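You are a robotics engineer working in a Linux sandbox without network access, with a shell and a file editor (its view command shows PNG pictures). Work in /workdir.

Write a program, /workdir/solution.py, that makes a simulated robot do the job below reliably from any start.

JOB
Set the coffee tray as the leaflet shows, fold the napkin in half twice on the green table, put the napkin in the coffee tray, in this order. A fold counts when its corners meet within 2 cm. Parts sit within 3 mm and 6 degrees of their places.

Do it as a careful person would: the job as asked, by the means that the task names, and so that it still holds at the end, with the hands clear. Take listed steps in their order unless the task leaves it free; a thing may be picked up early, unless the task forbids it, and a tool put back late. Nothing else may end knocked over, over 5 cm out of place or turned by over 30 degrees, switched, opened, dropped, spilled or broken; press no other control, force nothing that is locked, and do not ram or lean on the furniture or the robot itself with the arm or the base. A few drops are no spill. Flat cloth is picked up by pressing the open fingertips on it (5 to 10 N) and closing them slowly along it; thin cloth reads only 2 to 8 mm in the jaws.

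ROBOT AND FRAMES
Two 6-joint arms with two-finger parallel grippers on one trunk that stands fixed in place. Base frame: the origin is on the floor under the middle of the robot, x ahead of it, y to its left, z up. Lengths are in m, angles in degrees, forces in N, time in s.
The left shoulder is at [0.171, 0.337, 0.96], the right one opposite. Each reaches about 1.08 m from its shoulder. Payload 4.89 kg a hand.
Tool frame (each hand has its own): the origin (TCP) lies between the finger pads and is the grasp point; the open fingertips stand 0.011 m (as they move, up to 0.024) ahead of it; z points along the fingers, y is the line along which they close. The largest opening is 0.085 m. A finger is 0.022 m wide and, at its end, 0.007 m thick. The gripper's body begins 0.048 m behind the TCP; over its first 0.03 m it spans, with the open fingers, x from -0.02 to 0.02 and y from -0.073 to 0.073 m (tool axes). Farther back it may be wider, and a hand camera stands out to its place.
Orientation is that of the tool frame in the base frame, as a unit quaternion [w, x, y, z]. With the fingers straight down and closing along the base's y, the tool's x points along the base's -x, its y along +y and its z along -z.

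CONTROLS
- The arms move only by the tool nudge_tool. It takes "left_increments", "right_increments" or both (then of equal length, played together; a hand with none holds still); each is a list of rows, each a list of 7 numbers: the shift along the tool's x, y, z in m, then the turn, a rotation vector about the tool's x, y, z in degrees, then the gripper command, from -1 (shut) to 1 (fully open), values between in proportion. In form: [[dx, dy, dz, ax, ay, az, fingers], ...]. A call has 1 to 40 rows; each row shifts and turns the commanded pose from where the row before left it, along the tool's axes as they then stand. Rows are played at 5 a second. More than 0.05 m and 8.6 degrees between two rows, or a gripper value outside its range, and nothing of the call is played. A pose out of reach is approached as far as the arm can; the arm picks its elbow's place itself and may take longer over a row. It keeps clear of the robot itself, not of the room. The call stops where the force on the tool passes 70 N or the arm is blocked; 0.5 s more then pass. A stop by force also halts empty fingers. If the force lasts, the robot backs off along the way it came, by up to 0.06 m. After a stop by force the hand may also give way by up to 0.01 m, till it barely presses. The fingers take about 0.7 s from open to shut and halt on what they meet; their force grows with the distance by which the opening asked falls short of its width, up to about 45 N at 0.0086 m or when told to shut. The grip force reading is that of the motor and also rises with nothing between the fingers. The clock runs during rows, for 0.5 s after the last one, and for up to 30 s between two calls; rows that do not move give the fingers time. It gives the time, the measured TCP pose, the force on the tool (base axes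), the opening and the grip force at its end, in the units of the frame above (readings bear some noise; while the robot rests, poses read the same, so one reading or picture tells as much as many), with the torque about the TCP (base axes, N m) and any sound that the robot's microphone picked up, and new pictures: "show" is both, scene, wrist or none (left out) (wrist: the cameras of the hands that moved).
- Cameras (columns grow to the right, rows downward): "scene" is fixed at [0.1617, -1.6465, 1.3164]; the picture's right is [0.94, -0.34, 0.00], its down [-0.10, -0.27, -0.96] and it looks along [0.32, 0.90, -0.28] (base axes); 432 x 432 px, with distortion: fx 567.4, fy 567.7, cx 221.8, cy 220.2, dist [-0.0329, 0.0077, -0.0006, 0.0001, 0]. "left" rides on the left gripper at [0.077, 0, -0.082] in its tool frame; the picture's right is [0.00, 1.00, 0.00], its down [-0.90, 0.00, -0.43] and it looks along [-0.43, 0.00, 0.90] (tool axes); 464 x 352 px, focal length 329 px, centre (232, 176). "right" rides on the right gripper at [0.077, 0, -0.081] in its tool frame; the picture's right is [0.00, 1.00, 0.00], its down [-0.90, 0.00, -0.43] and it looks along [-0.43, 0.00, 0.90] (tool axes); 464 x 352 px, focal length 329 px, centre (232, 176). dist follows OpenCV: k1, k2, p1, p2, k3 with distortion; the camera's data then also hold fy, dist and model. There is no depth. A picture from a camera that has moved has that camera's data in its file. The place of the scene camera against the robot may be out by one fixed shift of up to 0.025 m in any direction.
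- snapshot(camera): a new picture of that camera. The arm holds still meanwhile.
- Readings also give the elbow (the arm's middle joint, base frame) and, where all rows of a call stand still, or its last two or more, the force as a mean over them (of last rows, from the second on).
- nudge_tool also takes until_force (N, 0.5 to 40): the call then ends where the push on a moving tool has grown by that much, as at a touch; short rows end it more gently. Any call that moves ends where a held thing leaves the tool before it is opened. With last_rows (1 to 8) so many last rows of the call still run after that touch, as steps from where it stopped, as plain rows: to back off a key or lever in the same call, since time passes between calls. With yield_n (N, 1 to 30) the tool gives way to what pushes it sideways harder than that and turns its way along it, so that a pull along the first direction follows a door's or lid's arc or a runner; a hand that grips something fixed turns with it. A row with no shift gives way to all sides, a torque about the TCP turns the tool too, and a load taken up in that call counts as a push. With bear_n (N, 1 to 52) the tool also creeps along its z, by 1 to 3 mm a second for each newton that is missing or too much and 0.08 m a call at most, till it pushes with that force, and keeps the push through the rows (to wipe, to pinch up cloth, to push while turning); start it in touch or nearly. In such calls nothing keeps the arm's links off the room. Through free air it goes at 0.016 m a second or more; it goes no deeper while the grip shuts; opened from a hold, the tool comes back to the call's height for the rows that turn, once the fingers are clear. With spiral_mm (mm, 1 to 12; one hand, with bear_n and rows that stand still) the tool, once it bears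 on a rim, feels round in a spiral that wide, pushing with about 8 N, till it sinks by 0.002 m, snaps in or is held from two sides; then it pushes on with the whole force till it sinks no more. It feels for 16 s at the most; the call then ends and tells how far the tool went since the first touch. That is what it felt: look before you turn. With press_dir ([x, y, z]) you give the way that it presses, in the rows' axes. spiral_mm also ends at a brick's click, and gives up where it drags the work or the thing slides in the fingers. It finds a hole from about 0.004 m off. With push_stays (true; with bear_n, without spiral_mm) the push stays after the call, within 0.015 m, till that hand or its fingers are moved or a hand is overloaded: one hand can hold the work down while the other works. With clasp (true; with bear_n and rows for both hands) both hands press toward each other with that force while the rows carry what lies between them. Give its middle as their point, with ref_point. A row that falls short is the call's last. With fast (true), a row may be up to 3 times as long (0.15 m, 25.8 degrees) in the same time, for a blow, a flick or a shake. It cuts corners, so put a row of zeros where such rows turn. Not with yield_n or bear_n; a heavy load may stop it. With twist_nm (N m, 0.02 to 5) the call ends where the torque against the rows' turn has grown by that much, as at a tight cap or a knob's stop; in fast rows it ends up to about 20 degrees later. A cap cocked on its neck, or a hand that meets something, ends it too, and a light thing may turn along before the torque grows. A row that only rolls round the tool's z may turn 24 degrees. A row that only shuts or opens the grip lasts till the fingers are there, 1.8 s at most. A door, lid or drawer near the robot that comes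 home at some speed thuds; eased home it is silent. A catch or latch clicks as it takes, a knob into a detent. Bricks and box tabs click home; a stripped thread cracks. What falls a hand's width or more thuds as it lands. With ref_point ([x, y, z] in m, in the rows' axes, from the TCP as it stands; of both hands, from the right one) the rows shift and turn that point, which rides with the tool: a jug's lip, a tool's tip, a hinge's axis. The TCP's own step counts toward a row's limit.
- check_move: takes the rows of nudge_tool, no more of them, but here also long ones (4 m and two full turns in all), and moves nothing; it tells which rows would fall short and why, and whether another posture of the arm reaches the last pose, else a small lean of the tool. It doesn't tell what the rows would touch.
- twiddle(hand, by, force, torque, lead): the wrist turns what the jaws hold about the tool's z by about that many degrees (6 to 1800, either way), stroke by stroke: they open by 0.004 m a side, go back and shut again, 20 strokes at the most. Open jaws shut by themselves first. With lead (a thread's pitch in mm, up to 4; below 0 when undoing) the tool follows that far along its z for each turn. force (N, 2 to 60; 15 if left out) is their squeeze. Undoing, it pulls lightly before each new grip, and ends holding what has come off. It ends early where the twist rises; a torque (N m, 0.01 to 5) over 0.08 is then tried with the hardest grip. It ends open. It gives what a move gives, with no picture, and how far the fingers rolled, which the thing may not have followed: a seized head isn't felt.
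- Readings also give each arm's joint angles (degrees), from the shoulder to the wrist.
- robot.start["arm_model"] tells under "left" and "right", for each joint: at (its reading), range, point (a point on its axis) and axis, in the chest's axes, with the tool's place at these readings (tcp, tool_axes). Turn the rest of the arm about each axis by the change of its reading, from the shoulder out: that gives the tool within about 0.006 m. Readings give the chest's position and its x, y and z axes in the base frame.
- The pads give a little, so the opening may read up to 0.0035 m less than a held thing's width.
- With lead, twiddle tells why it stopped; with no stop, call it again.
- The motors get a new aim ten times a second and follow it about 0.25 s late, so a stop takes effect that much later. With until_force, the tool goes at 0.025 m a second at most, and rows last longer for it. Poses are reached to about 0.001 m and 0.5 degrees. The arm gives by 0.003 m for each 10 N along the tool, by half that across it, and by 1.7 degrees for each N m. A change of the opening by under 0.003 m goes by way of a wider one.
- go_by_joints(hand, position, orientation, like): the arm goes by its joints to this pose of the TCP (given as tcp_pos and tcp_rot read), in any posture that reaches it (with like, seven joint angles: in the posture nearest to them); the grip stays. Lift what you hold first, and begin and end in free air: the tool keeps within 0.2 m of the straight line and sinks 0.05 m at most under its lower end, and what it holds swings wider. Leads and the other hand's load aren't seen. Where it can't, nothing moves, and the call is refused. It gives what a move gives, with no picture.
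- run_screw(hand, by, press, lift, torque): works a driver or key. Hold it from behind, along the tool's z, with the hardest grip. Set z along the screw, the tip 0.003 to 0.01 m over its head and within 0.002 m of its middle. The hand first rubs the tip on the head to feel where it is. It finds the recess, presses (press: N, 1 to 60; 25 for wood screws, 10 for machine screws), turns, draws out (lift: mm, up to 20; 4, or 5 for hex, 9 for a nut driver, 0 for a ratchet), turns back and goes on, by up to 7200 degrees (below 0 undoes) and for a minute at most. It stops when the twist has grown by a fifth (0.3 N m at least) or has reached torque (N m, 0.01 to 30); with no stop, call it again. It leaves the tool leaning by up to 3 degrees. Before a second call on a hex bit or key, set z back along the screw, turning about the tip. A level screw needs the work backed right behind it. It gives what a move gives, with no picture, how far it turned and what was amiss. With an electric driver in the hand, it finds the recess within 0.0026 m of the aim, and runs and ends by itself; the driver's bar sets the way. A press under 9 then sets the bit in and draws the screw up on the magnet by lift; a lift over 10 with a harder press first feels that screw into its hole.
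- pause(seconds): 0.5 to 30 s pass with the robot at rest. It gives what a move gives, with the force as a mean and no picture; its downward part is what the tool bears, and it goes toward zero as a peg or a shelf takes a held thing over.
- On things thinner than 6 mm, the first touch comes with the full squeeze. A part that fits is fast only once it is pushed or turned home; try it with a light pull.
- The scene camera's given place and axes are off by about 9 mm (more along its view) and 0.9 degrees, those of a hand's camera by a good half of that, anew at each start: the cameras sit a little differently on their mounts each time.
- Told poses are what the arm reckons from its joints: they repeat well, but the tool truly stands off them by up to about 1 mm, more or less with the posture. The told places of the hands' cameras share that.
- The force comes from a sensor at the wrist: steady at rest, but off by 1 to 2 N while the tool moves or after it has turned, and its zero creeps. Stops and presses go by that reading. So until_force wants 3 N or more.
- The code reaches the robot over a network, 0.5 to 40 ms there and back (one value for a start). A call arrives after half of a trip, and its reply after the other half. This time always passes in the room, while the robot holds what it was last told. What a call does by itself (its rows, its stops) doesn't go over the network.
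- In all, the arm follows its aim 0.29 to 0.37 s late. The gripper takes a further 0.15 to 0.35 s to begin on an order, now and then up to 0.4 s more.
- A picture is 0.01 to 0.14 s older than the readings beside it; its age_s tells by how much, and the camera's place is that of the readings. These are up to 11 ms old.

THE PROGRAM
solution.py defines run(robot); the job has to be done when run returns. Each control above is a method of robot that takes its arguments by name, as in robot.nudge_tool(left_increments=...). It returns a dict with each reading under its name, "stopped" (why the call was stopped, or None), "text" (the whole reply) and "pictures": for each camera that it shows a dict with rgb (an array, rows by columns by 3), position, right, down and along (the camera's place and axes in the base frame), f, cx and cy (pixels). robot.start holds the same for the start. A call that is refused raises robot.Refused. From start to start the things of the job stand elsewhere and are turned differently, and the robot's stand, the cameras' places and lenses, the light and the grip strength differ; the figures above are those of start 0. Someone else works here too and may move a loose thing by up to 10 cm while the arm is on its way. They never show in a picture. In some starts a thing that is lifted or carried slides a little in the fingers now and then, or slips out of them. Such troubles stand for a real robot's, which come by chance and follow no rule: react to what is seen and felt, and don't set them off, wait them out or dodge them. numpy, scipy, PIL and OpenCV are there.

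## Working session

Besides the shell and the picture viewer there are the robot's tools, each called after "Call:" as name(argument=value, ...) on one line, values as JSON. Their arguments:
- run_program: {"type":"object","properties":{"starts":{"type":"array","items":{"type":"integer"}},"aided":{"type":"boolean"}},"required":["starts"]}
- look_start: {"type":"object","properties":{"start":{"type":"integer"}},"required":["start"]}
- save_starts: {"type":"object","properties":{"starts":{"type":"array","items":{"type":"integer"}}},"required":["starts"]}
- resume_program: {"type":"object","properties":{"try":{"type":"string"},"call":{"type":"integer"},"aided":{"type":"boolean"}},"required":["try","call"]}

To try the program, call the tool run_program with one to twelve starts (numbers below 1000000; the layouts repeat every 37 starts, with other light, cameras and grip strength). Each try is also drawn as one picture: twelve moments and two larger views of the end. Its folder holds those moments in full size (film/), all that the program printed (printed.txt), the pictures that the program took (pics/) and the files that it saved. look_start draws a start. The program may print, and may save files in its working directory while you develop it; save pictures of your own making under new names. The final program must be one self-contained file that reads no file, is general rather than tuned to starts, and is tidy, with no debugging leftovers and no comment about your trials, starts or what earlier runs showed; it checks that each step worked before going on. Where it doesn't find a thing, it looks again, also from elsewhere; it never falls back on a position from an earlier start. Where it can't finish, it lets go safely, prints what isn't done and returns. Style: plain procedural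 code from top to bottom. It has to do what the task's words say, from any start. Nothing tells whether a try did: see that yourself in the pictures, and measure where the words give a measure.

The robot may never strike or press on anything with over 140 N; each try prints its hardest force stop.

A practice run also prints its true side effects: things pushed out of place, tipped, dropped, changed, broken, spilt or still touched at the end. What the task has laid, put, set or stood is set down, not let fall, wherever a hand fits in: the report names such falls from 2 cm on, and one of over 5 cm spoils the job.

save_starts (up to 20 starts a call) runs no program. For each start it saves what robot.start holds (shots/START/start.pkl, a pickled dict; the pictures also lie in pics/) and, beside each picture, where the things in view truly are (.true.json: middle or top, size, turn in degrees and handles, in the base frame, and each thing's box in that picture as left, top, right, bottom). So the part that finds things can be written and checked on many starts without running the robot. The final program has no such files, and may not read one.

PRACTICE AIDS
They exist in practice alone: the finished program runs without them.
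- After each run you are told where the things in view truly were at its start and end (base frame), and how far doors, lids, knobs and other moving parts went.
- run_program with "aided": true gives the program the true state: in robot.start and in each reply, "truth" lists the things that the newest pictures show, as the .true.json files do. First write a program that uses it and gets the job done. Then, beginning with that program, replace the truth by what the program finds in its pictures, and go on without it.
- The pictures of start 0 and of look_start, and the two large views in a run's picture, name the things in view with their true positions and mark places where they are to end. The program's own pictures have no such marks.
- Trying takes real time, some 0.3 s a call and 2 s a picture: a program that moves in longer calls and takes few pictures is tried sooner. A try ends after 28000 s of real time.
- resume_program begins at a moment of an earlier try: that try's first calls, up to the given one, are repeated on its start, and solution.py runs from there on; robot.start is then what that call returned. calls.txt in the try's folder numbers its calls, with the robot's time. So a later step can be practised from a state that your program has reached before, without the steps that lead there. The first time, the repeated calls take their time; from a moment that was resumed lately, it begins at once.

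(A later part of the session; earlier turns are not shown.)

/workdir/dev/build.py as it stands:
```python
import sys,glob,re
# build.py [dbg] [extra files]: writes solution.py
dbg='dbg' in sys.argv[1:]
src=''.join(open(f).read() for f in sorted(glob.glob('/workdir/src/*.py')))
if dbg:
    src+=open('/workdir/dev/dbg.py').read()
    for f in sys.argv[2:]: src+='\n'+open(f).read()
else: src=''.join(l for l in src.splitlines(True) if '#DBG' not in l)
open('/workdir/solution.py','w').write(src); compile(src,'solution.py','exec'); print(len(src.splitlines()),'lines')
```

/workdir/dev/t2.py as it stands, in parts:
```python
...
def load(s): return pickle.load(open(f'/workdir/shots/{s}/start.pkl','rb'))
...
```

```bash
cd /workdir && cat src/e_cloth.py src/z_main.py dev/dbg.py
```

```text
# -------------------------------------------------------------- the napkin

def cloth_corners(views, middle, from_x=0.0):
    """Corners of the cloth that lies about a place, beyond `from_x`: near left, near right, far right, far left.

    A corner that is hidden or out of view is NaN.
    """
    plan = grid(middle, 0.25, CLOTH_Z, 0.001)
    mask = cloth_mask(views, plan) & (plan[..., 0] > max(from_x, state["edge"] + 0.004))
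    if mask.sum() < 3000:
        return None
    contours = cv2.findContours(mask.astype(np.uint8), cv2.RETR_EXTERNAL, cv2.CHAIN_APPROX_NONE)[0]
    columns, rows = max(contours, key=len)[:, 0].T
    rim = plan[rows, columns, :2]
    middle, yaw, sides = box_around(rim)
    axes = turn(EZ, yaw)[:2, :2]
    corners = []
    for signs in np.array([(-1, 1), (-1, -1), (1, -1), (1, 1)]):
        inward = sides / 2 - (rim - middle) @ axes * signs
        inward = inward[(inward < np.minimum(0.08, sides / 2 + 0.01)).all(1)]
        if not len(inward):
            return None
        tip = inward[inward.sum(1).argmin()]
        lines = []
        for k in (0, 1):
            side = inward[inward[:, 1 - k] - tip[1 - k] > abs(inward[:, k] - tip[k]) + 0.004]
            lines.append(np.polyfit(side[:, 1 - k], side[:, k], 1) if len(side) > 15 else (0, tip[k]))
        meeting = np.linalg.solve([[1, -lines[0][0]], [-lines[1][0], 1]], [lines[0][1], lines[1][1]])
        corner = at_height(middle + axes @ ((sides / 2 - meeting) * signs), CLOTH_Z)
        corners.append(corner if mosaic(views, "red", corner + 0.006 * RING[None])[1].min() > 0.5 else corner * np.nan)
    return np.array(corners)


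def cloth_sides(corners):
    """Lengths of the near, right, far and left sides."""
    return norm(corners - np.roll(corners, -1, 0), 1)


def look_at_cloth(middle, distance, wanted):
    """The cloth's corners, looked for again from farther off and from aside until `wanted` agrees with them."""
    hand = "right" if middle[1] < 0.1 else "left"
    park(OTHER[hand])
    views = []
    for farther, yaw in ((0, 0), (0.1, 0), (0, 40)):
        views.append(look_at(hand, at_height(middle, CLOTH_Z) + 0.02 * EX, distance + farther, -SIDE[hand] * yaw, -20))
        corners = cloth_corners(views, middle)
        dbg_cloth(corners)  #DBG
        if corners is not None and not np.isnan(corners).any() and wanted(corners):
            return corners
        box = napkin_box(views)
        middle = middle if box is None else box[0]
    return None


def work_cloth(stops, holding=True, **options):
    """Move while touching or holding the cloth; its shifting may stop a call, which then goes on."""
    paths = route(stops, **options)
    for _ in range(6):
        stopped = play(paths)
        if holding and min(opening(hand) for hand in paths) < 0.0007:
            raise RuntimeError("the napkin slipped from the fingers")
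        if not stopped:
            return
        if "held thing" not in stopped:
            break
        hand, (position, rotation) = next((hand, pose(hand)) for hand in paths)
        reached = np.argmin([norm(goal - position) + 0.05 * norm(aim - rotation) for goal, aim, _ in paths[hand]])
        paths = {hand: path[reached + 1:] or path[-1:] for hand, path in paths.items()}
    raise RuntimeError("a move with the napkin was cut short: " + stopped)


def shifted(hands, shift, width=None):
    return {hand: [(pose(hand)[0] + shift, None, width)] for hand in hands}


def joined(stops):
    """One list of stops for each hand from a series of single stops."""
    stops = list(stops)
    return {hand: [stop[hand][0] for stop in stops] for hand in stops[0]}


def release(hands, width, away):
    work_cloth(shifted(hands, 0, width), False, rows=2, hold=2)
    work_cloth(shifted(hands, away), False, step=0.01)
    work_cloth(shifted(hands, EZ * 0.09), False)


def bearing(hands, force):
    """The reading at which hands that are now in free air will bear with this force; the zero shifts as they turn."""
    return float(max(1, force + np.mean([state["reply"][hand + "_ft_force"][2] for hand in hands])))


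def slide_cloth(start, end, yaw, turned):
    """Bear on the cloth with the open fingertips and slide it over the table, turning it as it goes."""
    rotations = [downward(yaw), downward(yaw + 1.015 * turned)]
    hand = min(SIDE, key=lambda hand: max(stretch(hand, at_height(point, 0.76), rotations[0]) for point in (start, end))
               + 0.05 * SIDE[hand])
    park(OTHER[hand])
    move({hand: way_to(hand, tips_at(at_height(start, 0.8), rotations[0], 0.08), rotations[0], 0.08)}, hold=1)
    force = bearing([hand], 6)
    work_cloth({hand: [(tips_at(at_height(start, 0.748), rotations[0], 0.08), None, None)]}, False, step=0.02, hold=1)
    try_move(shifted([hand], 0), rows=8, bear_n=force)
    dbg("RES bear", pose(hand)[0], state["reply"][hand + "_ft_force"])  #DBG
    work_cloth({hand: [(at_height(end, pose(hand)[0][2]), rotations[1], None)]}, False, step=0.01, swing=5, hold=2)
    work_cloth(shifted([hand], EZ * 0.06), False, step=0.02)


def pinch_up():
    """Press the open fingertips on flat cloth and close them slowly along it; tell whether both hands hold one pleat."""
    force = bearing(SIDE, 6)
    move({hand: [(at_height(pose(hand)[0], 0.745 + tip_lead(PINCH)), None, None)] for hand in SIDE}, step=0.02, hold=1)
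    try_move(shifted(SIDE, 0), rows=5, bear_n=force)
    for _ in range(4):
        state["grip"].update({hand: min(PINCH, opening(hand)) for hand in SIDE})
        rows = max(1, round(max(state["grip"].values()) / 0.005))
        if not try_move(shifted(SIDE, 0, 0), rows=rows, hold=1, bear_n=force):
            break
    try_move(shifted(SIDE, EZ * 0.0025, 0), hold=3)
    try_move(shifted(SIDE, EZ * 0.012, 0), step=0.003, hold=1)
    dbg("RES pinch", [opening(hand) for hand in SIDE])  #DBG
    return all(opening(hand) > 0.001 for hand in SIDE)


def is_spread(corners):
    return abs(cloth_sides(corners) - NAPKIN).max() < 0.025


def take_by_sides():
    """Pinch up the middle of both side edges, after drawing the napkin nearer if they are out of reach."""
    middle = at_height(state["napkin"][0], CLOTH_Z)
    for _ in range(5):
        corners = look_at_cloth(middle, 0.48, is_spread)
        if corners is None:
            raise RuntimeError("the napkin does not lie spread out")
        middle, ends = corners.mean(0), {"left": corners[[0, 3]].mean(0), "right": corners[[1, 2]].mean(0)}
        yaw = heading(ends["left"] - ends["right"])
        spots = {hand: at_height(end - SIDE[hand] * 0.015 * direction(yaw), TRAVEL_Z + 0.02) for hand, end in ends.items()}
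        excess = max(stretch(hand, spot, downward()) for hand, spot in spots.items()) - REACH
        if excess > 0:
            slide_cloth(middle - EX * 0.08, middle - EX * (0.1 + excess), 0, 0)
            middle = middle - EX * (0.02 + excess)
            continue
        for hand in sorted(spots, key=lambda hand: norm(pose(hand)[0] - middle)):
            move({hand: way_to(hand, spots[hand], downward(yaw - 90 + SIDE[hand] * 90), PINCH)}, hold=1)
        again = cloth_corners([look(hand) for hand in SIDE], middle)
        dbg_cloth(again)  #DBG
        if again is None or (norm(again - corners, 1) < 0.012).sum() < 2:
            continue
        if pinch_up():
            return
        move(shifted(SIDE, 0, PINCH), rows=4)
        move(shifted(SIDE, EZ * 0.12))
    raise RuntimeError("the napkin could not be pinched up")


def first_fold():
    """Lift the napkin by its side edges till its halves hang together, and lay it down toward the robot."""
    take_by_sides()
    left, right = (pose(hand)[0] for hand in SIDE)
    y = max((left[1] + right[1]) / 2, state["tray"][1] + TRAY_HALF[1] + 0.18)
    crease = np.array([min(state["edge"] + 0.1, 0.71), y, 0.752])

    def held(ahead, up, pitch):
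        rotations = {hand: turn(EY, pitch) @ downward(SIDE[hand] * 90) for hand in SIDE}
        return {hand: [(crease + [ahead, SIDE[hand] * norm(left - right) / 2, up] - rotation[:, 2] * tip_lead(0), rotation, 0)]
                for hand, rotation in rotations.items()}

    work_cloth(shifted(SIDE, EZ * 0.12, 0), step=0.02)
    work_cloth(held(0.18, 0.178, -10), step=0.02, swing=5, hold=4)
    dbg_rel("free", at_height(crease + [.18, 0, 0], .74))  #DBG
    work_cloth(held(0.18, 0.153, -10), step=0.012, hold=2)
    work_cloth(joined(held(0.17 * share, 0.128 * share, 15 * share - 25) for share in np.linspace(1, 0, 19)),
               step=0.012, hold=1)
    release(SIDE, 0.025, np.array([-0.025, 0, 0.05]))
    strip = look_at_cloth(crease + EX * NAPKIN / 4, 0.36,
                          lambda found: abs(cloth_sides(found) - [NAPKIN, NAPKIN / 2] * 2).max() < 0.025)
    if strip is None:
        raise RuntimeError("the first fold did not come out even")
    return strip


def bring_to_edge(corners, length, y):
    """Give the folded cloth a quarter turn to the left and slide it till its near end juts over the table's edge."""
    goal = np.array([state["edge"] - OVERHANG + length / 2, y, CLOTH_Z])
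    middle, yaw = corners.mean(0), heading(corners[0] + corners[3] - corners[1] - corners[2]) - 90
    slide_cloth(middle, goal - EX * 0.002, yaw - (0 if length > NAPKIN * 0.75 else 45), 90 - yaw)
    for _ in range(4):
        corners = look_at_cloth(goal + EX * 0.02, 0.36, lambda found: abs(cloth_sides(found)[2] - NAPKIN / 2) < 0.03)
        if corners is None:
            break
        far = corners[2:].mean(0)
        yaw = heading(corners[2] + corners[3] - corners[0] - corners[1])
        middle = far - direction(yaw) * length / 2
        dbg("RES at edge", _mm(middle - goal), round(yaw, 1))  #DBG
        if abs(middle[0] - goal[0]) < 0.006 and abs(middle[1] - y) < 0.015 and abs(yaw) < (3 if length > 0.2 else 6):
            return corners
        slide_cloth(middle, goal + EX * 0.003, yaw + 90 * (length > 0.2), -yaw)
    raise RuntimeError("the folded napkin could not be slid to the table's edge")


def upper_side(rotation):
    return rotation[:, 1] * np.sign(rotation[2, 1])


def clamp_at_edge(jaws):
    """Close the jaws on cloth that droops over the table's edge; `jaws` holds each hand's y and rotation.

    The lower finger rises straight up along the edge, so that it lifts the cloth and does not fold it under.
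    """
    def lower_tip(back, z, width):
        return {hand: [(np.array([state["edge"] - back, y, z]) + upper_side(rotation) * width / 2
                        - rotation[:, 2] * tip_lead(width), rotation, width)] for hand, (y, rotation) in jaws.items()}

    for hand, (stop,) in lower_tip(0.07, 0.82, 0.08).items():
        move({hand: way_to(hand, *stop)})
    move(lower_tip(0.07, 0.704, 0.08), step=0.025)
    move(lower_tip(0.011, 0.704, 0.08), step=0.015, hold=1)
    widths = np.linspace(0.076, 0, 20)
    backs, heights = (np.interp(widths, [0, 0.024, 0.08], values) for values in ([SHORT, 0.009, 0.011], [0.744, 0.742, 0.704]))
    work_cloth(joined(map(lower_tip, backs, heights, widths)), False, hold=4)
    dbg("RES clamp", [opening(hand) for hand in jaws], [state["reply"][hand + "_ft_force"] for hand in jaws])  #DBG
    if min(opening(hand) for hand in jaws) < 0.001:
        raise RuntimeError("the napkin's edge was missed")


def jaw(hand, pitch):
    """Jaws that close across the strip's end, splayed outward so that both hands fit side by side."""
    return turn(EY, pitch) @ turn(EX, -SIDE[hand] * 16) @ downward(-SIDE[hand] * 90)


def second_fold(strip):
    """Turn the strip to point away from the robot, take its near end in both hands and lay it on the far end."""
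    y = max(state["tray"][1] + TRAY_HALF[1] + 0.2, -0.02)
    corners = bring_to_edge(strip, NAPKIN, y)
    edge = state["edge"]
    held = edge - SHORT - (corners[2:, 0].mean() - STRIP_LENGTH)
    ys = {"left": corners[0, 1] - 0.022, "right": corners[0, 1] - 0.128}
    clamp_at_edge({hand: (ys[hand], jaw(hand, -58)) for hand in SIDE})

    def tips(hand, x, z, pitch, aside=0.0):
        rotation = jaw(hand, pitch)
        return np.array([x, ys[hand] + aside, z]) - rotation[:, 2] * tip_lead(0), rotation, 0

    radius, apex = NAPKIN / 2 - held, edge + 0.03
    work_cloth({hand: [tips(hand, edge - 0.005, 0.77, -55), tips(hand, apex - 0.045, TABLE_Z + 0.9 * radius, -25),
                       tips(hand, apex, TABLE_Z + radius + 0.012, -5)] for hand in SIDE}, step=0.012, swing=5, hold=2)
    far = cloth_corners([look(hand) for hand in SIDE], np.array([apex + 0.1, y]), apex + 0.08)
    dbg_cloth(far)  #DBG
    if far is None or np.isnan(far[3]).any():
        raise RuntimeError("the strip's far end was not seen")
    end, aside = far[3, 0] - 0.010 - held, far[3, 1] - corners[0, 1] + 0.001
    pitch = next((pitch for pitch in (15, 10, 5, 0)
                  if all(stretch(hand, *tips(hand, end + 0.03, 0.79, pitch, aside)[:2]) < REACH for hand in SIDE)), -5)
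    dbg("RES apex", "held", held, "end", end, "aside", aside, "pitch", pitch)  #DBG
    arc = []
    for share in np.arange(1, 13) / 12:
        ahead, up = np.sin(share * np.pi / 2), np.cos(share * np.pi / 2)
        bulge = 0.7 + 0.3 / (ahead + up)
        arc.append((apex + (end - apex) * bulge * ahead, 0.757 + (radius - 0.005) * bulge * up,
                    -5 + (pitch + 5) * share, aside * share))
    work_cloth({hand: [tips(hand, *stop) for stop in arc] for hand in SIDE}, hold=2)
    release(SIDE, 0.018, np.array([0.024, 0, 0.032]))
    square = look_at_cloth(np.array([end + held - NAPKIN / 4, y]), 0.32,
                           lambda found: abs(cloth_sides(found) - NAPKIN / 2).max() < 0.025)
    if square is None:
        raise RuntimeError("the second fold did not come out even")
    return square


def lay_in_tray(square):
    """Take the folded napkin by its open side, let it hang and lay it into the tray's recess."""
    corners = bring_to_edge(square, SQUARE_LENGTH, state["tray"][1] + TRAY_HALF[1] + 0.15)
    free = corners[2:, 0].mean() - state["edge"] + SHORT
    aside = 0.026
    park("left")
    clamp_at_edge({"right": (corners[:2, 1].mean() + aside, downward(0, 70) @ turn(EZ, 90))})
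    start = pose("right")[0] + pose("right")[1][:, 2] * tip_lead(0)

    def tips(point, yaw, tilt):
        rotation = downward(yaw, tilt) @ turn(EZ, 90)
        return point - rotation[:, 2] * tip_lead(0), rotation, 0

    quarter = np.radians(np.linspace(5, 90, 16))
    work_cloth({"right": [tips(start + [0.7 * free * (1 - np.cos(angle)), 0, (free + 0.02) * np.sin(angle)],
                               0, 70 - 50 * angle / quarter[-1]) for angle in quarter]})
    work_cloth(shifted(["right"], EZ * 0.11), step=0.025, hold=2)

    def over_recess(before, z, tilt):
        return tips(in_tray(RECESS + [-aside, before - 0.053], z), 90 + state["tray"][2], tilt)

    work_cloth({"right": [over_recess(0.135, 0.985, 20)]}, step=0.025, swing=5, hold=3)
    dbg_truth("hang")  #DBG
    work_cloth({"right": [over_recess(0.135, TRAY_FLOOR_Z + free + 0.005, 20)]}, step=0.02, hold=2)
    dbg_side()  #DBG
    work_cloth({"right": [over_recess(0.135 * share, 0.757 + (free - 0.006) * share, 47 - 27 * share)
                          for share in np.linspace(0.95, 0, 20)]}, hold=1)
    dbg_truth("laid")  #DBG
    rotation = pose("right")[1]
    work_cloth(shifted(["right"], upper_side(rotation) * 0.008, 0.02), False, rows=3)
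    release(["right"], 0.02, -rotation[:, 2] * 0.05)


# ----------------------------------------------------------------- the job

def check_tray():
    """See that every part still stands in its place and that the napkin lies folded within the recess."""
    view = look_at_tray()
    dbg_truth("in tray")  #DBG
    plan = grid(in_tray(RECESS, 0), 0.16, TRAY_TOP_Z, 0.002)
    cloth = plan[cv2.morphologyEx(mosaic([view], "red", plan)[0], cv2.MORPH_OPEN, np.ones((3, 3), np.uint8)) > 0.5]
    dbg("RES final", len(cloth), len(cloth) and (box_around(cloth), outside(cloth, in_tray(RECESS, 0), state["tray"][2], RECESS_HALF).max()))  #DBG
    if len(cloth) < 200 or outside(cloth, in_tray(RECESS, 0), state["tray"][2], RECESS_HALF).max() > 0.01:
        raise RuntimeError("the napkin does not lie within the tray's recess")
    if abs(box_around(cloth)[2] - NAPKIN / 2).max() > 0.035:
        raise RuntimeError("the napkin did not stay folded")
    for kind, place, z in LEAFLET[1:]:
        foot, clear = locate(view, kind, in_tray(place, z), 0.008)
        dbg("RES final", kind, round(clear, 2), _mm(foot - in_tray(place, z)))  #DBG
        if clear < 0.35 or norm(foot - in_tray(place, z)) > 0.005:
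            raise RuntimeError(f"the {kind} was not seen in its place at the end")


def stand_down():
    """Lower whatever is held until it rests, let go and draw the hands back."""
    holding = [hand for hand in SIDE if opening(hand) > state["grip"][hand] + 0.001]
    if holding:
        drop = min(pose(hand)[0][2] for hand in holding) - TABLE_Z - 0.02
        try_move(shifted(holding, -EZ * max(drop, 0)), step=0.01, until_force=5)
    for hand in SIDE:
        if pose(hand)[0][2] < TRAVEL_Z - 0.002:
            try_move(shifted([hand], 0, min(OPEN, opening(hand) + 0.016)), rows=3, hold=2)
            try_move(shifted([hand], -0.07 * pose(hand)[1][:, 2]), step=0.012)


def run(robot):
    state.update(robot=robot, pose={}, green={}, loose=[], placed=[], grip={hand: OPEN for hand in SIDE},
                 mount={hand: np.zeros(6) for hand in SIDE})
    take_reply(robot.start, {})
    dbg_begin(robot)  #DBG
    to_do = ["set the coffee tray", "fold the napkin twice", "lay the napkin in the tray"]
    try:
        survey_table()
        set_tray()
        to_do.pop(0)
        square = second_fold(first_fold())
        to_do.pop(0)
        lay_in_tray(square)
        check_tray()
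        print("Done: the tray is set and the folded napkin lies in it.")
    except (RuntimeError, robot.Refused) as trouble:
        print(f"Stopped because {trouble}. Not done: {', '.join(to_do)}.")
        dbg("RES ERR", trouble)  #DBG
        stand_down()
    for hand in SIDE:
        try_move({hand: way_to(hand, rest_place(hand), downward(), OPEN)}, step=0.048, swing=8.4)


# ---- development aids
import pickle as _pk, time as _time
np.set_printoptions(precision=4,suppress=True,linewidth=220)
_LOG=open('log.txt','w'); D={'n':0,'truth':[],'views':{}}
_KIND={'coffee beaker':'beaker','sugar pot':'sugar pot','sugar pot lid':'lid','milk carafe':'carafe'}
def dbg(*a): print(*a,file=_LOG,flush=True)
def dbg_begin(robot): D['truth']=robot.start.get('truth',[]); D['aided']='truth' in robot.start; _remember()
def _remember():
    for t in D['truth']:
        if t['name']=='napkin': D['nap']=np.array(t['own_corners']); D['top']=t['top_z']; D['nap_n']=D['n']
        if t['name']=='coffee tray' and 'centre' in t: D['tray']=t
def dbg_call(asked,options):
    D['n']+=1; r=state['reply']
    for h in asked: dbg('  #%d %.1f'%(D['n'],r['time']),h,asked[h][0],'->',r[h+'_tcp_pos'],r[h+'_ft_force'],r[h+'_gripper_width'],r[h+'_grasp_force'],options or '')
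    if r['stopped']: dbg('  stopped',r['stopped'][:110])
def dbg_picture(hand,reply):
    D['n']+=1; D['truth']=reply.get('truth',[]); _remember()
    D['views'][D['n']]=dict(hand=hand,pose=pose(hand),width=opening(hand),mount=state['mount'][hand].copy(),truth=D['truth'],
        state={k:_pk.loads(_pk.dumps(state[k])) for k in ('tray','edge','napkin','loose','placed') if k in state})
    _pk.dump(D['views'],open('views.pkl','wb')); dbg('  #%d picture'%D['n'],hand)
def _near(p,kind=None):
    c=[t for t in D['truth'] if t['name'] in _KIND and kind in(None,_KIND[t['name']])]
    return min(c,key=lambda t:norm(np.array(t['centre'])-p)) if c else None
def _mm(v): return np.round(np.asarray(v)*1000,1).tolist()
def dbg_parts(parts):
    dbg('RES parts',[(p['kind'],p['foot'][:2].round(3).tolist()) for p in parts])
def dbg_found(hand,part,fit,plan):
    t=_near(part['foot'],part['kind']); D['kind']=part['kind']
    dbg('RES found',hand,part['kind'],part['foot'][:2],'fit %.2f'%fit,'plan',np.round(plan,3),'err',t and _mm((part['foot']-t['centre'])[:2]))
def dbg_held(hand,tag,goal=None,new=True):
    if not D['aided']: return
    if new: look(hand)
    p,R=pose(hand); t=_near(p,D['kind'])
    dbg('RES   ',tag,'#%d'%D['n'],'w',opening(hand),t and (_mm(R.T@(t['centre']-p)),t['tilt']),'' if goal is None or not t else _mm((t['centre']-goal)[:2]))
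def dbg_seated(view,kind,foot):
    t=_near(foot,kind); dbg('RES end',kind,t and (t['centre'],t['tilt'],t['foot_top_z']),D.get('tray',{}).get('centre'),D.get('tray',{}).get('yaw'))

def _spread(c): return round(norm(c[:,None]-c[None],2).max()*1000)
def dbg_cloth(c):
    fresh=D.get('nap_n',-9)>=D['n']-1; o=np.array([state['edge'],0,.74])
    dbg('RES cloth #%d'%D['n'],None if c is None else (_i((c-o)[:,:2]),_i(cloth_sides(c))),
        'true',(((D['nap']-o)*1000).round().astype(int).tolist(),_spread(D['nap']),D['top']) if fresh else None)
def dbg_truth(tag):
    if not D['aided']: return
    if tag!='in tray':
        r=state['robot'].snapshot(camera='scene'); D['n']+=1; D['truth']=r.get('truth',[]); _remember()
    dbg('RES',tag,'#%d'%D['n'],((D['nap']-in_tray(RECESS,.746))*1000).round().astype(int).tolist(),_spread(D['nap']),D['top'],'' if D['nap_n']==D['n'] else 'stale')
def _i(a): return np.nan_to_num(np.asarray(a)*1000,nan=999).round().astype(int).tolist()
def dbg_rel(tag,o):
    r=state['robot'].snapshot(camera='scene'); D['n']+=1; D['truth']=r.get('truth',[]); _remember()
    dbg('RES',tag,_i(D['nap']-o),'' if D['nap_n']==D['n'] else 'stale')
IDS={(0.5523, -0.246): 0, (0.6572, -0.385): 1, (0.6265, -0.2343): 2, (0.6815, -0.3575): 3, (0.6448, -0.2356): 4, (0.6336, -0.2666): 5, (0.542, -0.1447): 6, (0.6158, -0.2359): 7, (0.5828, -0.1663): 8, (0.5876, -0.194): 9, (0.6609, -0.2656): 10, (0.6454, -0.1944): 11, (0.6752, -0.2921): 12, (0.645, -0.2354): 13, (0.5842, -0.2042): 14, (0.5387, -0.1545): 15, (0.588, -0.332): 16, (0.5441, -0.133): 17, (0.5315, -0.1784): 18, (0.5646, -0.2626): 19, (0.5353, -0.1655): 20, (0.5381, -0.1537): 21, (0.6937, -0.31): 22, (0.63, -0.2148): 23, (0.5972, -0.2542): 24, (0.6322, -0.3187): 25, (0.6168, -0.294): 26, (0.537, -0.1611): 27, (0.531,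 -0.1809): 28, (0.5317, -0.1767): 29, (0.5322, -0.1769): 30, (0.5543, -0.0863): 31, (0.6037, -0.2195): 32, (0.652, -0.1646): 33, (0.6828, -0.2748): 34, (0.6146, -0.1618): 35, (0.6028, -0.176): 36}
def start_id(): 
    p=np.array(state['robot'].start['right_tcp_pos'][:2]); return IDS[min(IDS,key=lambda k:norm(np.array(k)-p))]
def dbg_side(): dbg_truth('low')
```

```bash
cd /workdir && python dev/build.py dbg && ls shots | head -50 && python - <<'E'
import json,glob
for s in range(37):
    fs=glob.glob(f'/workdir/shots/{s}/**/*.true.json',recursive=True)
    t=None
    for f in fs:
        d=json.load(open(f))
        d=d if isinstance(d,list) else d.get('things',d)
        for x in d:
            if x['name']=='coffee tray' and 'centre' in x: t=x
    print(s,t and (t['centre'],t.get('yaw')))
E
```

```text
1525 lines
0
1
10
11
12
13
14
15
16
17
18
19
2
20
21
22
23
24
25
26
27
28
29
3
30
31
32
33
34
35
36
4
5
6
7
8
9
0 ([0.76, -0.38, 0.749], -90.0)
1 ([0.81, -0.38, 0.749], -90.0)
2 ([0.81, -0.28, 0.749], -90.0)
3 ([0.76, -0.43, 0.749], -90.0)
4 ([0.76, -0.28, 0.749], -90.0)
5 ([0.76, -0.28, 0.749], -90.0)
6 ([0.76, -0.33, 0.749], -90.0)
7 ([0.81, -0.33, 0.749], -90.0)
8 ([0.81, -0.28, 0.749], -90.0)
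9 ([0.76, -0.33, 0.749], -90.0)
10 ([0.76, -0.43, 0.749], -90.0)
11 ([0.76, -0.28, 0.749], -90.0)
12 ([0.76, -0.38, 0.749], -90.0)
13 ([0.86, -0.28, 0.749], -90.0)
14 ([0.76, -0.43, 0.749], -90.0)
15 ([0.76, -0.33, 0.749], -90.0)
16 ([0.76, -0.43, 0.749], -90.0)
17 ([0.76, -0.23, 0.749], -90.0)
18 ([0.76, -0.33, 0.749], -90.0)
19 ([0.76, -0.43, 0.749], -90.0)
20 ([0.76, -0.28, 0.749], -90.0)
21 ([0.76, -0.28, 0.749], -90.0)
22 ([0.76, -0.33, 0.749], -90.0)
23 ([0.76, -0.33, 0.749], -90.0)
24 ([0.76, -0.43, 0.749], -90.0)
25 ([0.76, -0.43, 0.749], -90.0)
26 ([0.76, -0.43, 0.749], -90.0)
27 ([0.76, -0.33, 0.749], -90.0)
28 ([0.76, -0.33, 0.749], -90.0)
29 ([0.81, -0.28, 0.749], -90.0)
30 ([0.76, -0.38, 0.749], -90.0)
31 ([0.76, -0.23, 0.749], -90.0)
32 ([0.76, -0.43, 0.749], -90.0)
33 ([0.76, -0.33, 0.749], -90.0)
34 ([0.76, -0.33, 0.749], -90.0)
35 ([0.76, -0.33, 0.749], -90.0)
36 ([0.76, -0.33, 0.749], -90.0)
```

Call:
run_program(starts=[12,13,14,17,21,25], aided=true)

```text
start 12: the program ran to its end; ended at 598 s after 309 calls; force stops 0; side effects: none; picture: runs/036_start12/film.png
truly, at the start (base frame, m): coffee beaker middle [0.739, 0.196, 0.768], turned 25.0 degrees; coffee beaker middle [0.848, 0.2, 0.768], turned -45.0 degrees; coffee beaker middle [0.658, 0.271, 0.768], turned -58.0 degrees; sugar pot middle [0.8, 0.375, 0.763], turned 36.0 degrees; sugar pot lid middle [0.77, 0.496, 0.755], turned 78.0 degrees; milk carafe middle [0.644, 0.161, 0.783], turned 69.0 degrees; napkin middle [0.764, -0.064, 0.74], its own corners [[0.604, 0.089, 0.741], [0.611, -0.213, 0.741], [0.915, -0.211, 0.741], [0.907, 0.091, 0.741]], 100% lying open; green table top [0.935, -0.07, 0.74], turned -90.0 degrees; coffee tray top [0.791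, -0.411, 0.746], turned -90.0 degrees; coffee tray middle [0.76, -0.38, 0.749], turned -90.0 degrees
truly, at the end (base frame, m): coffee beaker middle [0.659, -0.381, 0.774], turned -14.0 degrees; coffee beaker middle [0.659, -0.476, 0.774], turned -110.0 degrees; sugar pot middle [0.839, -0.275, 0.769], turned -110.0 degrees; sugar pot lid middle [0.839, -0.275, 0.8], turned -74.0 degrees; milk carafe middle [0.748, -0.274, 0.789], turned 35.0 degrees; napkin middle [0.789, -0.421, 0.75], its own corners [[0.721, -0.499, 0.748], [0.723, -0.488, 0.747], [0.716, -0.488, 0.747], [0.714, -0.486, 0.747]], 28% lying open; coffee tray middle [0.762, -0.382, 0.749], turned -91.0 degrees
Done: the tray is set and the folded napkin lies in it.

start 13: the program ran to its end; ended at 677 s after 356 calls; force stops 0; side effects: none; picture: runs/036_start13/film.png
truly, at the start (base frame, m): coffee beaker middle [0.805, 0.554, 0.768], turned 17.0 degrees; coffee beaker middle [0.903, 0.3, 0.768], turned 43.0 degrees; coffee beaker middle [0.845, 0.413, 0.768], turned -146.0 degrees; sugar pot middle [0.923, 0.576, 0.763], turned -163.0 degrees; sugar pot lid middle [0.763, 0.245, 0.755], turned 52.0 degrees; milk carafe middle [0.99, 0.397, 0.783], turned -138.0 degrees; napkin middle [0.919, 0.057, 0.74], its own corners [[0.767, 0.219, 0.741], [0.758, -0.083, 0.741], [1.061, -0.098, 0.741], [1.071, 0.204, 0.741]], 100% lying open; green table top [1.035, 0.03, 0.74], turned -90.0 degrees; coffee tray top [0.891, -0.311, 0.746], turned -90.0 degrees; coffee tray middle [0.86, -0.28, 0.749], turned -90.0 degrees
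truly, at the end (base frame, m): coffee beaker middle [0.739, -0.365, 0.774], turned -45.0 degrees; coffee beaker middle [0.744, -0.175, 0.774], turned 5.0 degrees; coffee beaker middle [0.743, -0.271, 0.774], turned 166.0 degrees; sugar pot middle [0.924, -0.167, 0.769], turned 148.0 degrees; sugar pot lid middle [0.924, -0.167, 0.8], turned 21.0 degrees; milk carafe middle [0.834, -0.165, 0.789], turned 179.0 degrees; napkin middle [0.871, -0.311, 0.75], its own corners [[0.795, -0.378, 0.748], [0.806, -0.382, 0.747], [0.801, -0.383, 0.748], [0.793, -0.373, 0.748]], 28% lying open; green table top [1.035, 0.03, 0.74], turned -90.0 degrees; coffee tray top [0.875, -0.305, 0.746], turned -92.0 degrees
Done: the tray is set and the folded napkin lies in it.

start 14: the program ran to its end; ended at 523 s after 278 calls; force stops 0; side effects: none; picture: runs/036_start14/film.png
truly, at the start (base frame, m): coffee beaker middle [0.638, 0.212, 0.768], turned -151.0 degrees; coffee beaker middle [0.753, 0.157, 0.768], turned -149.0 degrees; coffee beaker middle [0.67, 0.33, 0.768], turned 5.0 degrees; sugar pot middle [0.945, 0.144, 0.763], turned -26.0 degrees; sugar pot lid middle [0.78, 0.424, 0.755], turned 19.0 degrees; milk carafe middle [0.623, 0.098, 0.783], turned 158.0 degrees; napkin middle [0.772, -0.102, 0.74], its own corners [[0.609, 0.049, 0.741], [0.621, -0.253, 0.741], [0.925, -0.247, 0.741], [0.913, 0.055, 0.741]], 100% lying open; green table top [0.935, -0.12, 0.74], turned -90.0 degrees; coffee tray top [0.791, -0.461, 0.746], turned -90.0 degrees; coffee tray middle [0.76, -0.43, 0.749], turned -90.0 degrees
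truly, at the end (base frame, m): coffee beaker middle [0.657, -0.336, 0.774], turned 170.0 degrees; coffee beaker middle [0.657, -0.431, 0.774], turned 164.0 degrees; coffee beaker middle [0.657, -0.526, 0.774], turned -45.0 degrees; sugar pot middle [0.834, -0.323, 0.769], turned -49.0 degrees; sugar pot lid middle [0.835, -0.323, 0.8], turned -21.0 degrees; milk carafe middle [0.745, -0.322, 0.789], turned 124.0 degrees; napkin middle [0.784, -0.469, 0.75], its own corners [[0.713, -0.543, 0.748], [0.72, -0.542, 0.747], [0.715, -0.541, 0.747], [0.713, -0.537, 0.748]], 27% lying open; green table top [0.935, -0.12, 0.74], turned -90.0 degrees; coffee tray top [0.791, -0.461, 0.746], turned -90.0 degrees; coffee tray middle [0.76, -0.431, 0.749], turned -90.0 degrees
Done: the tray is set and the folded napkin lies in it.

start 17: the program ran to its end; ended at 679 s after 338 calls; force stops 0; side effects: none; picture: runs/036_start17/film.png
truly, at the start (base frame, m): coffee beaker middle [0.673, 0.361, 0.768], turned 173.0 degrees; coffee beaker middle [0.914, 0.311, 0.768], turned -24.0 degrees; coffee beaker middle [0.779, 0.413, 0.768], turned 6.0 degrees; sugar pot middle [0.791, 0.557, 0.763], turned -179.0 degrees; sugar pot lid middle [0.697, 0.588, 0.755], turned -37.0 degrees; milk carafe middle [0.781, 0.331, 0.783], turned 75.0 degrees; napkin middle [0.787, 0.087, 0.74], its own corners [[0.627, 0.241, 0.741], [0.633, -0.061, 0.741], [0.937, -0.061, 0.741], [0.931, 0.241, 0.741]], 100% lying open; green table top [0.935, 0.08, 0.74], turned -90.0 degrees; coffee tray top [0.791, -0.261, 0.746], turned -90.0 degrees; coffee tray middle [0.76, -0.23, 0.749], turned -90.0 degrees
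truly, at the end (base frame, m): coffee beaker middle [0.662, -0.143, 0.774], turned 139.0 degrees; coffee beaker middle [0.658, -0.333, 0.774], turned -59.0 degrees; coffee beaker middle [0.661, -0.238, 0.774], turned -41.0 degrees; sugar pot middle [0.84, -0.131, 0.769], turned 136.0 degrees; sugar pot lid middle [0.839, -0.131, 0.8], turned -96.0 degrees; milk carafe middle [0.75, -0.131, 0.789], turned 91.0 degrees; napkin middle [0.789, -0.278, 0.749], its own corners [[0.715, -0.346, 0.749], [0.721, -0.347, 0.747], [0.714, -0.347, 0.747], [0.716, -0.342, 0.748]], 27% lying open; green table top [0.935, 0.08, 0.74], turned -90.0 degrees; coffee tray top [0.794, -0.27, 0.746], turned -91.0 degrees
Done: the tray is set and the folded napkin lies in it.

start 21: the program ran to its end; ended at 653 s after 338 calls; force stops 0; side effects: none; picture: runs/036_start21/film.png
truly, at the start (base frame, m): coffee beaker middle [0.757, 0.416, 0.768], turned 123.0 degrees; coffee beaker middle [0.623, 0.264, 0.768], turned 176.0 degrees; coffee beaker middle [0.729, 0.527, 0.768], turned -159.0 degrees; sugar pot middle [0.875, 0.366, 0.763], turned 179.0 degrees; sugar pot lid middle [0.936, 0.513, 0.755], turned -81.0 degrees; milk carafe middle [0.766, 0.311, 0.783], turned 138.0 degrees; napkin middle [0.819, 0.059, 0.741], its own corners [[0.641, 0.19, 0.741], [0.688, -0.109, 0.741], [0.988, -0.066, 0.742], [0.942, 0.231, 0.741]], 100% lying open; green table top [0.935, 0.03, 0.74], turned -90.0 degrees; coffee tray top [0.791, -0.311, 0.746], turned -90.0 degrees; coffee tray middle [0.76, -0.28, 0.749], turned -90.0 degrees
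truly, at the end (base frame, m): coffee beaker middle [0.659, -0.376, 0.774], turned 129.0 degrees; sugar pot middle [0.837, -0.172, 0.769], turned 170.0 degrees; sugar pot lid middle [0.837, -0.173, 0.8], turned -124.0 degrees; milk carafe middle [0.746, -0.173, 0.789], turned 115.0 degrees; napkin middle [0.786, -0.317, 0.749], its own corners [[0.714, -0.39, 0.749], [0.723, -0.387, 0.747], [0.718, -0.387, 0.747], [0.715, -0.386, 0.748]], 27% lying open
Done: the tray is set and the folded napkin lies in it.

start 25: the program ran to its end; ended at 626 s after 312 calls; force stops 0; side effects: none; picture: runs/036_start25/film.png
truly, at the start (base frame, m): coffee beaker middle [0.589, 0.154, 0.768], turned 73.0 degrees; coffee beaker middle [0.684, 0.258, 0.768], turned 131.0 degrees; coffee beaker middle [0.693, 0.088, 0.768], turned 163.0 degrees; sugar pot middle [0.819, 0.086, 0.763], turned -6.0 degrees; sugar pot lid middle [0.699, 0.382, 0.755], turned 52.0 degrees; milk carafe middle [0.828, 0.21, 0.783], turned -56.0 degrees; napkin middle [0.79, -0.115, 0.74], its own corners [[0.63, 0.039, 0.741], [0.636, -0.264, 0.741], [0.94, -0.262, 0.741], [0.934, 0.04, 0.741]], 100% lying open; green table top [0.935, -0.12, 0.74], turned -90.0 degrees; coffee tray top [0.791, -0.461, 0.746], turned -90.0 degrees; coffee tray middle [0.76, -0.43, 0.749], turned -90.0 degrees
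truly, at the end (base frame, m): coffee beaker middle [0.659, -0.338, 0.774], turned 34.0 degrees; coffee beaker middle [0.654, -0.527, 0.774], turned 83.0 degrees; coffee beaker middle [0.657, -0.433, 0.774], turned 125.0 degrees; sugar pot middle [0.838, -0.331, 0.769], turned -37.0 degrees; sugar pot lid middle [0.838, -0.331, 0.8], turned 33.0 degrees; milk carafe middle [0.748, -0.327, 0.789], turned -89.0 degrees; napkin middle [0.781, -0.476, 0.75], its own corners [[0.709, -0.547, 0.749], [0.713, -0.545, 0.747], [0.707, -0.544, 0.747], [0.708, -0.543, 0.748]], 28% lying open; green table top [0.935, -0.12, 0.74], turned -90.0 degrees; coffee tray top [0.789, -0.467, 0.746], turned -92.0 degrees; coffee tray middle [0.759, -0.435, 0.749], turned -92.0 degrees
Done: the tray is set and the folded napkin lies in it.
```

```bash
cd /workdir && ls runs | tail -8 && for s in 12 13 14 17 21 25; do echo "== $s"; grep -E "RES (LOST|SLID|not there|stranger|fallen|righting|ERR|clamp|pinch|at edge|final [0-9]|in tray|spiral|press)" runs/036_start$s/log.txt | cut -c1-200; done
```

```text
035_start26
035_start8
036_start12
036_start13
036_start14
036_start17
036_start21
036_start25
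== 12
RES press lid -0.2 [-2.5, -0.2, 11.1] None
RES press beaker 1.3 [0.7, -0.2, 0.7] stopped in row 10 (right hand): the force on the tool changed by as much as was asked; the commanded pose now lies on the row's line, as far along as the tool got
RES spiral beaker 0.6 stopped in row 5 (right hand): it sank and bears again, or is held from two sides; the commanded pose is now the measured one
RES press beaker 1.2 [-0.3, -0.3, 0.8] stopped in row 10 (right hand): the force on the tool changed by as much as was asked; the commanded pose now lies on the row's line, as far along as the tool go
RES spiral beaker 2.4 None
RES press beaker 1.2 [0.5, 0.3, 0.7] stopped in row 10 (right hand): the force on the tool changed by as much as was asked; the commanded pose now lies on the row's line, as far along as the tool got
RES pinch [0.0019, 0.0019]
RES at edge [0.6, -3.7, 0.0] -0.0
RES clamp [0.0019, 0.0029] [[-1.5, 0.3, 4.0], [-1.5, -3.4, 0.7]]
RES at edge [4.0, -4.3, 0.0] 0.8
RES clamp [0.0032] [[-0.2, 6.0, 8.0]]
RES in tray #307 [[-75, -85, 2], [-73, -74, 1], [-80, -74, 1], [-82, -72, 1]] 15 0.77 
RES final 943 ((array([ 0.7887, -0.4193]), 0.0, array([0.138, 0.15 ])), np.float64(-0.02214330906894535))
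== 13
RES spiral sugar pot 2.6 stopped in row 5 (right hand): it sank and bears again, or is held from two sides; the commanded pose is now the measured one
RES press sugar pot -0.1 [-1.1, -0.5, 10.0] None
RES press lid -1.0 [-0.9, -0.2, 8.2] None
RES spiral carafe -0.4 stopped in row 5 (right hand): it sank and bears again, or is held from two sides; the commanded pose is now the measured one
RES press carafe 0.6 [-0.4, -0.1, 1.3] stopped in row 10 (right hand): the force on the tool changed by as much as was asked; the commanded pose now lies on the row's line, as far along as the tool go
RES spiral beaker -1.3 stopped in row 5 (right hand): it sank and bears again, or is held from two sides; the commanded pose is now the measured one
RES press beaker 0.3 [-0.3, 0.1, 1.1] stopped in row 10 (right hand): the force on the tool changed by as much as was asked; the commanded pose now lies on the row's line, as far along as the tool got
RES spiral beaker 3.5 stopped in row 5 (right hand): it sank and bears again, or is held from two sides; the commanded pose is now the measured one
RES press beaker 0.0 [0.4, 0.1, 0.2] stopped in row 10 (right hand): the force on the tool changed by as much as was asked; the commanded pose now lies on the row's line, as far along as the tool got
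RES pinch [0.0019, 0.0019]
RES at edge [3.8, 0.2, 0.0] -1.0
RES clamp [0.0023, 0.0027] [[2.9, 1.3, 1.9], [-0.4, -0.8, 2.2]]
RES at edge [10.3, -5.0, 0.0] 2.7
RES at edge [1.9, -2.8, 0.0] 0.4
RES clamp [0.003] [[0.1, 2.0, 4.6]]
RES in tray #354 [[-80, -76, 2], [-69, -80, 1], [-74, -81, 2], [-82, -71, 2]] 16 0.766 
RES final 896 ((array([ 0.8655, -0.3072]), -1.7357025146484375, array([0.1372, 0.1295])), np.float64(-0.019947126641460533))
== 14
RES LOST beaker [0.7361 0.0559 0.7822] stopped in row 8 (right hand): the held thing left the tool; the commanded pose is now the measured one
RES spiral beaker 1.7 stopped in row 5 (right hand): it sank and bears again, or is held from two sides; the commanded pose is now the measured one
RES press beaker 0.7 [0.2, 0.3, 1.2] stopped in row 10 (right hand): the force on the tool changed by as much as was asked; the commanded pose now lies on the row's line, as far along as the tool got
RES pinch [0.0022, 0.0025]
RES at edge [-0.8, 1.9, 0.0] -0.9
RES clamp [0.0025, 0.0025] [[-2.2, -0.7, 5.5], [1.6, 0.7, 0.7]]
RES at edge [1.2, -2.0, 0.0] 2.4
RES clamp [0.0032] [[1.1, -1.2, 4.1]]
RES in tray #276 [[-77, -80, 2], [-70, -79, 1], [-75, -78, 1], [-77, -74, 2]] 9 0.776 
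RES final 862 ((array([ 0.7802, -0.4739]), 0.0, array([0.136, 0.13 ])), np.float64(-0.019910204213871935))
== 17
RES spiral lid 0.6 stopped in row 5 (right hand): it sank and bears again, or is held from two sides; the commanded pose is now the measured one
RES press lid -0.9 [-1.8, 0.0, 8.9] None
RES spiral beaker -1.2 None
RES press beaker 0.3 [0.0, 0.0, 1.9] stopped in row 10 (right hand): the force on the tool changed by as much as was asked; the commanded pose now lies on the row's line, as far along as the tool got
RES pinch [0.002, 0.002]
RES at edge [-2.7, -0.3, 0.0] 0.2
RES clamp [0.002, 0.002] [[1.4, -0.3, 2.2], [-1.4, -1.2, 2.6]]
RES at edge [4.6, -1.1, 0.0] 2.0
RES clamp [0.0032] [[2.2, -0.1, 4.8]]
RES in tray #336 [[-78, -74, 3], [-72, -75, 1], [-79, -75, 1], [-77, -70, 2]] 7 0.77 
RES final 784 ((array([ 0.7865, -0.2817]), -2.2025680541992188, array([0.1351, 0.1298])), np.float64(-0.022871258162868974))
== 21
RES spiral sugar pot -0.1 stopped in row 5 (right hand): it sank and bears again, or is held from two sides; the commanded pose is now the measured one
RES press sugar pot 1.7 [0.3, -0.6, 1.8] stopped in row 10 (right hand): the force on the tool changed by as much as was asked; the commanded pose now lies on the row's line, as far along as the tool 
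RES spiral beaker 0.0 stopped in row 5 (right hand): it sank and bears again, or is held from two sides; the commanded pose is now the measured one
RES press beaker 1.5 [-0.5, -0.4, 1.3] stopped in row 10 (right hand): the force on the tool changed by as much as was asked; the commanded pose now lies on the row's line, as far along as the tool go
RES spiral beaker -0.3 stopped in row 5 (right hand): it sank and bears again, or is held from two sides; the commanded pose is now the measured one
RES press beaker 1.5 [-0.9, -0.2, 1.3] stopped in row 10 (right hand): the force on the tool changed by as much as was asked; the commanded pose now lies on the row's line, as far along as the tool go
RES pinch [0.002, 0.002]
RES at edge [0.9, -2.0, 0.0] -0.4
RES clamp [0.002, 0.0024] [[0.4, -1.4, 4.5], [1.5, -0.7, 6.6]]
RES at edge [3.6, -6.2, 0.0] 1.0
RES clamp [0.0033] [[2.2, 0.8, 5.9]]
RES in tray #336 [[-78, -78, 3], [-69, -75, 1], [-74, -75, 1], [-77, -74, 2]] 10 0.764 
RES final 859 ((array([ 0.7821, -0.3209]), 0.0, array([0.136, 0.13 ])), np.float64(-0.020274116971042644))
== 25
RES spiral sugar pot 1.1 stopped in row 5 (right hand): it sank and bears again, or is held from two sides; the commanded pose is now the measured one
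RES press sugar pot 0.7 [-0.8, -0.3, 0.8] stopped in row 10 (right hand): the force on the tool changed by as much as was asked; the commanded pose now lies on the row's line, as far along as the tool
RES press lid 6.3 [-0.2, 0.1, 1.2] stopped in row 10 (right hand): the force on the tool changed by as much as was asked; the commanded pose now lies on the row's line, as far along as the tool got
RES press lid -0.5 [-2.1, -0.7, 10.9] None
RES spiral carafe 0.5 None
RES press carafe 0.8 [-0.2, 0.2, 1.2] stopped in row 10 (right hand): the force on the tool changed by as much as was asked; the commanded pose now lies on the row's line, as far along as the tool got
RES spiral beaker 0.1 None
RES press beaker 0.9 [0.3, 0.1, 0.6] stopped in row 10 (right hand): the force on the tool changed by as much as was asked; the commanded pose now lies on the row's line, as far along as the tool got
RES spiral beaker 0.3 stopped in row 5 (right hand): it sank and bears again, or is held from two sides; the commanded pose is now the measured one
RES press beaker 0.7 [-0.8, 0.2, 1.4] stopped in row 10 (right hand): the force on the tool changed by as much as was asked; the commanded pose now lies on the row's line, as far along as the tool got
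RES press beaker 0.6 [-0.2, -0.2, 1.4] stopped in row 10 (right hand): the force on the tool changed by as much as was asked; the commanded pose now lies on the row's line, as far along as the tool go
RES pinch [0.002, 0.002]
RES at edge [-2.7, -0.7, 0.0] 0.1
RES clamp [0.002, 0.0029] [[2.7, 1.4, 5.9], [-0.9, 3.0, -4.2]]
RES at edge [1.6, -3.7, 0.0] 2.0
RES clamp [0.0033] [[-4.0, -1.9, 9.1]]
RES in tray #310 [[-80, -78, 3], [-76, -76, 1], [-82, -75, 1], [-81, -74, 2]] 6 0.772 
RES final 730 ((array([ 0.7798, -0.483 ]), -2.0454177856445312, array([0.1341, 0.1296])), np.float64(-0.02227652547877483))
```

View /workdir/runs/036_start13/film.png

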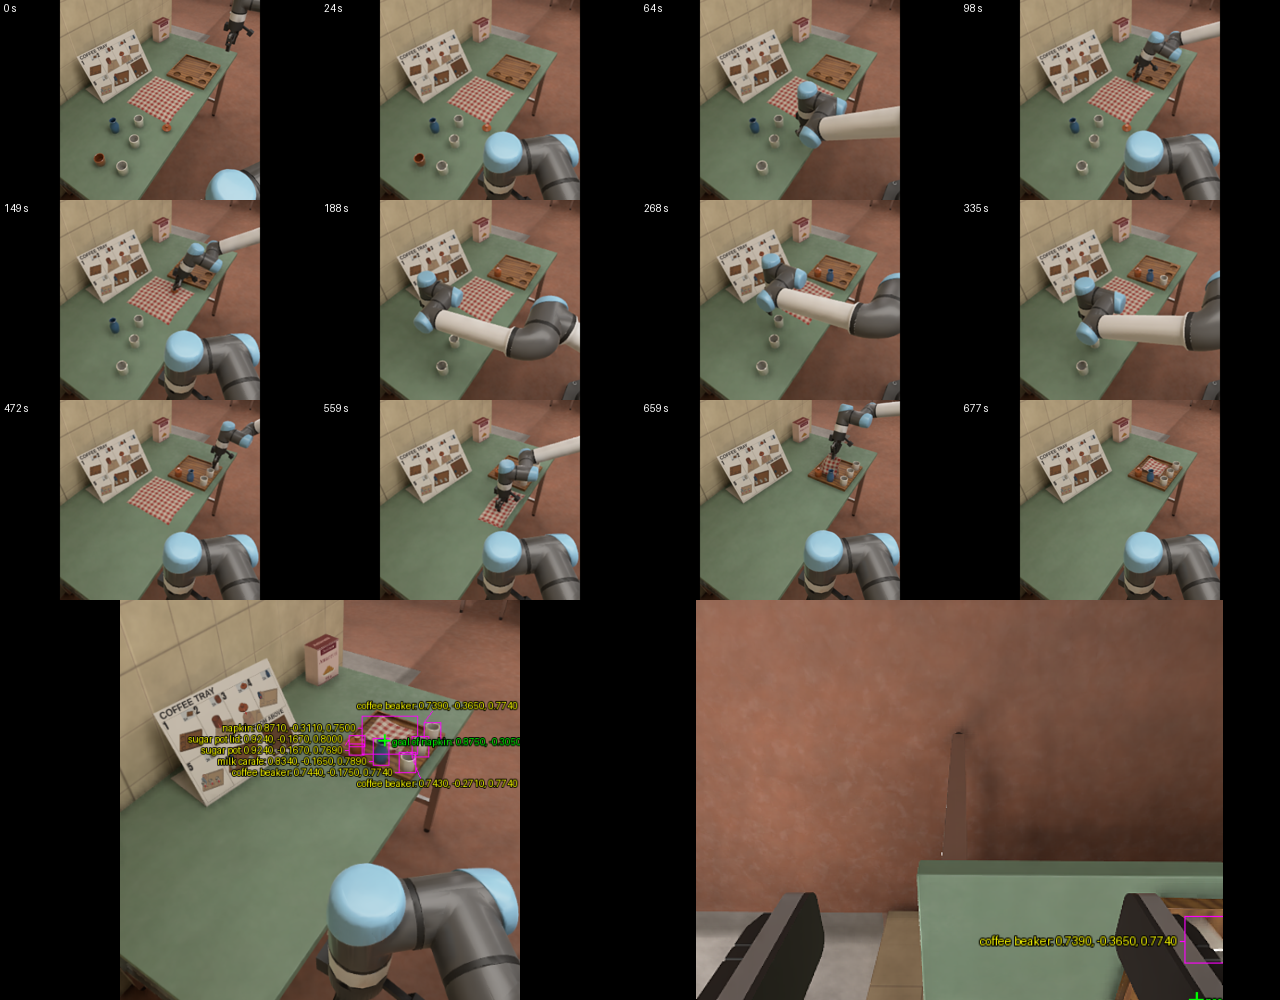

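```bash
cd /workdir && cp -r src src_036 && python dev/build.py && grep -n -i "dbg\|_mm\|open(" solution.py; python -m pyflakes solution.py 2>/dev/null; awk 'length>120' solution.py | wc -l
```

```text
1425 lines
972:        try_move({"right": [(None, None, None)]}, rows=5, bear_n=8, spiral_mm=4, press_dir=(-rotation[2]).tolist())
9
```

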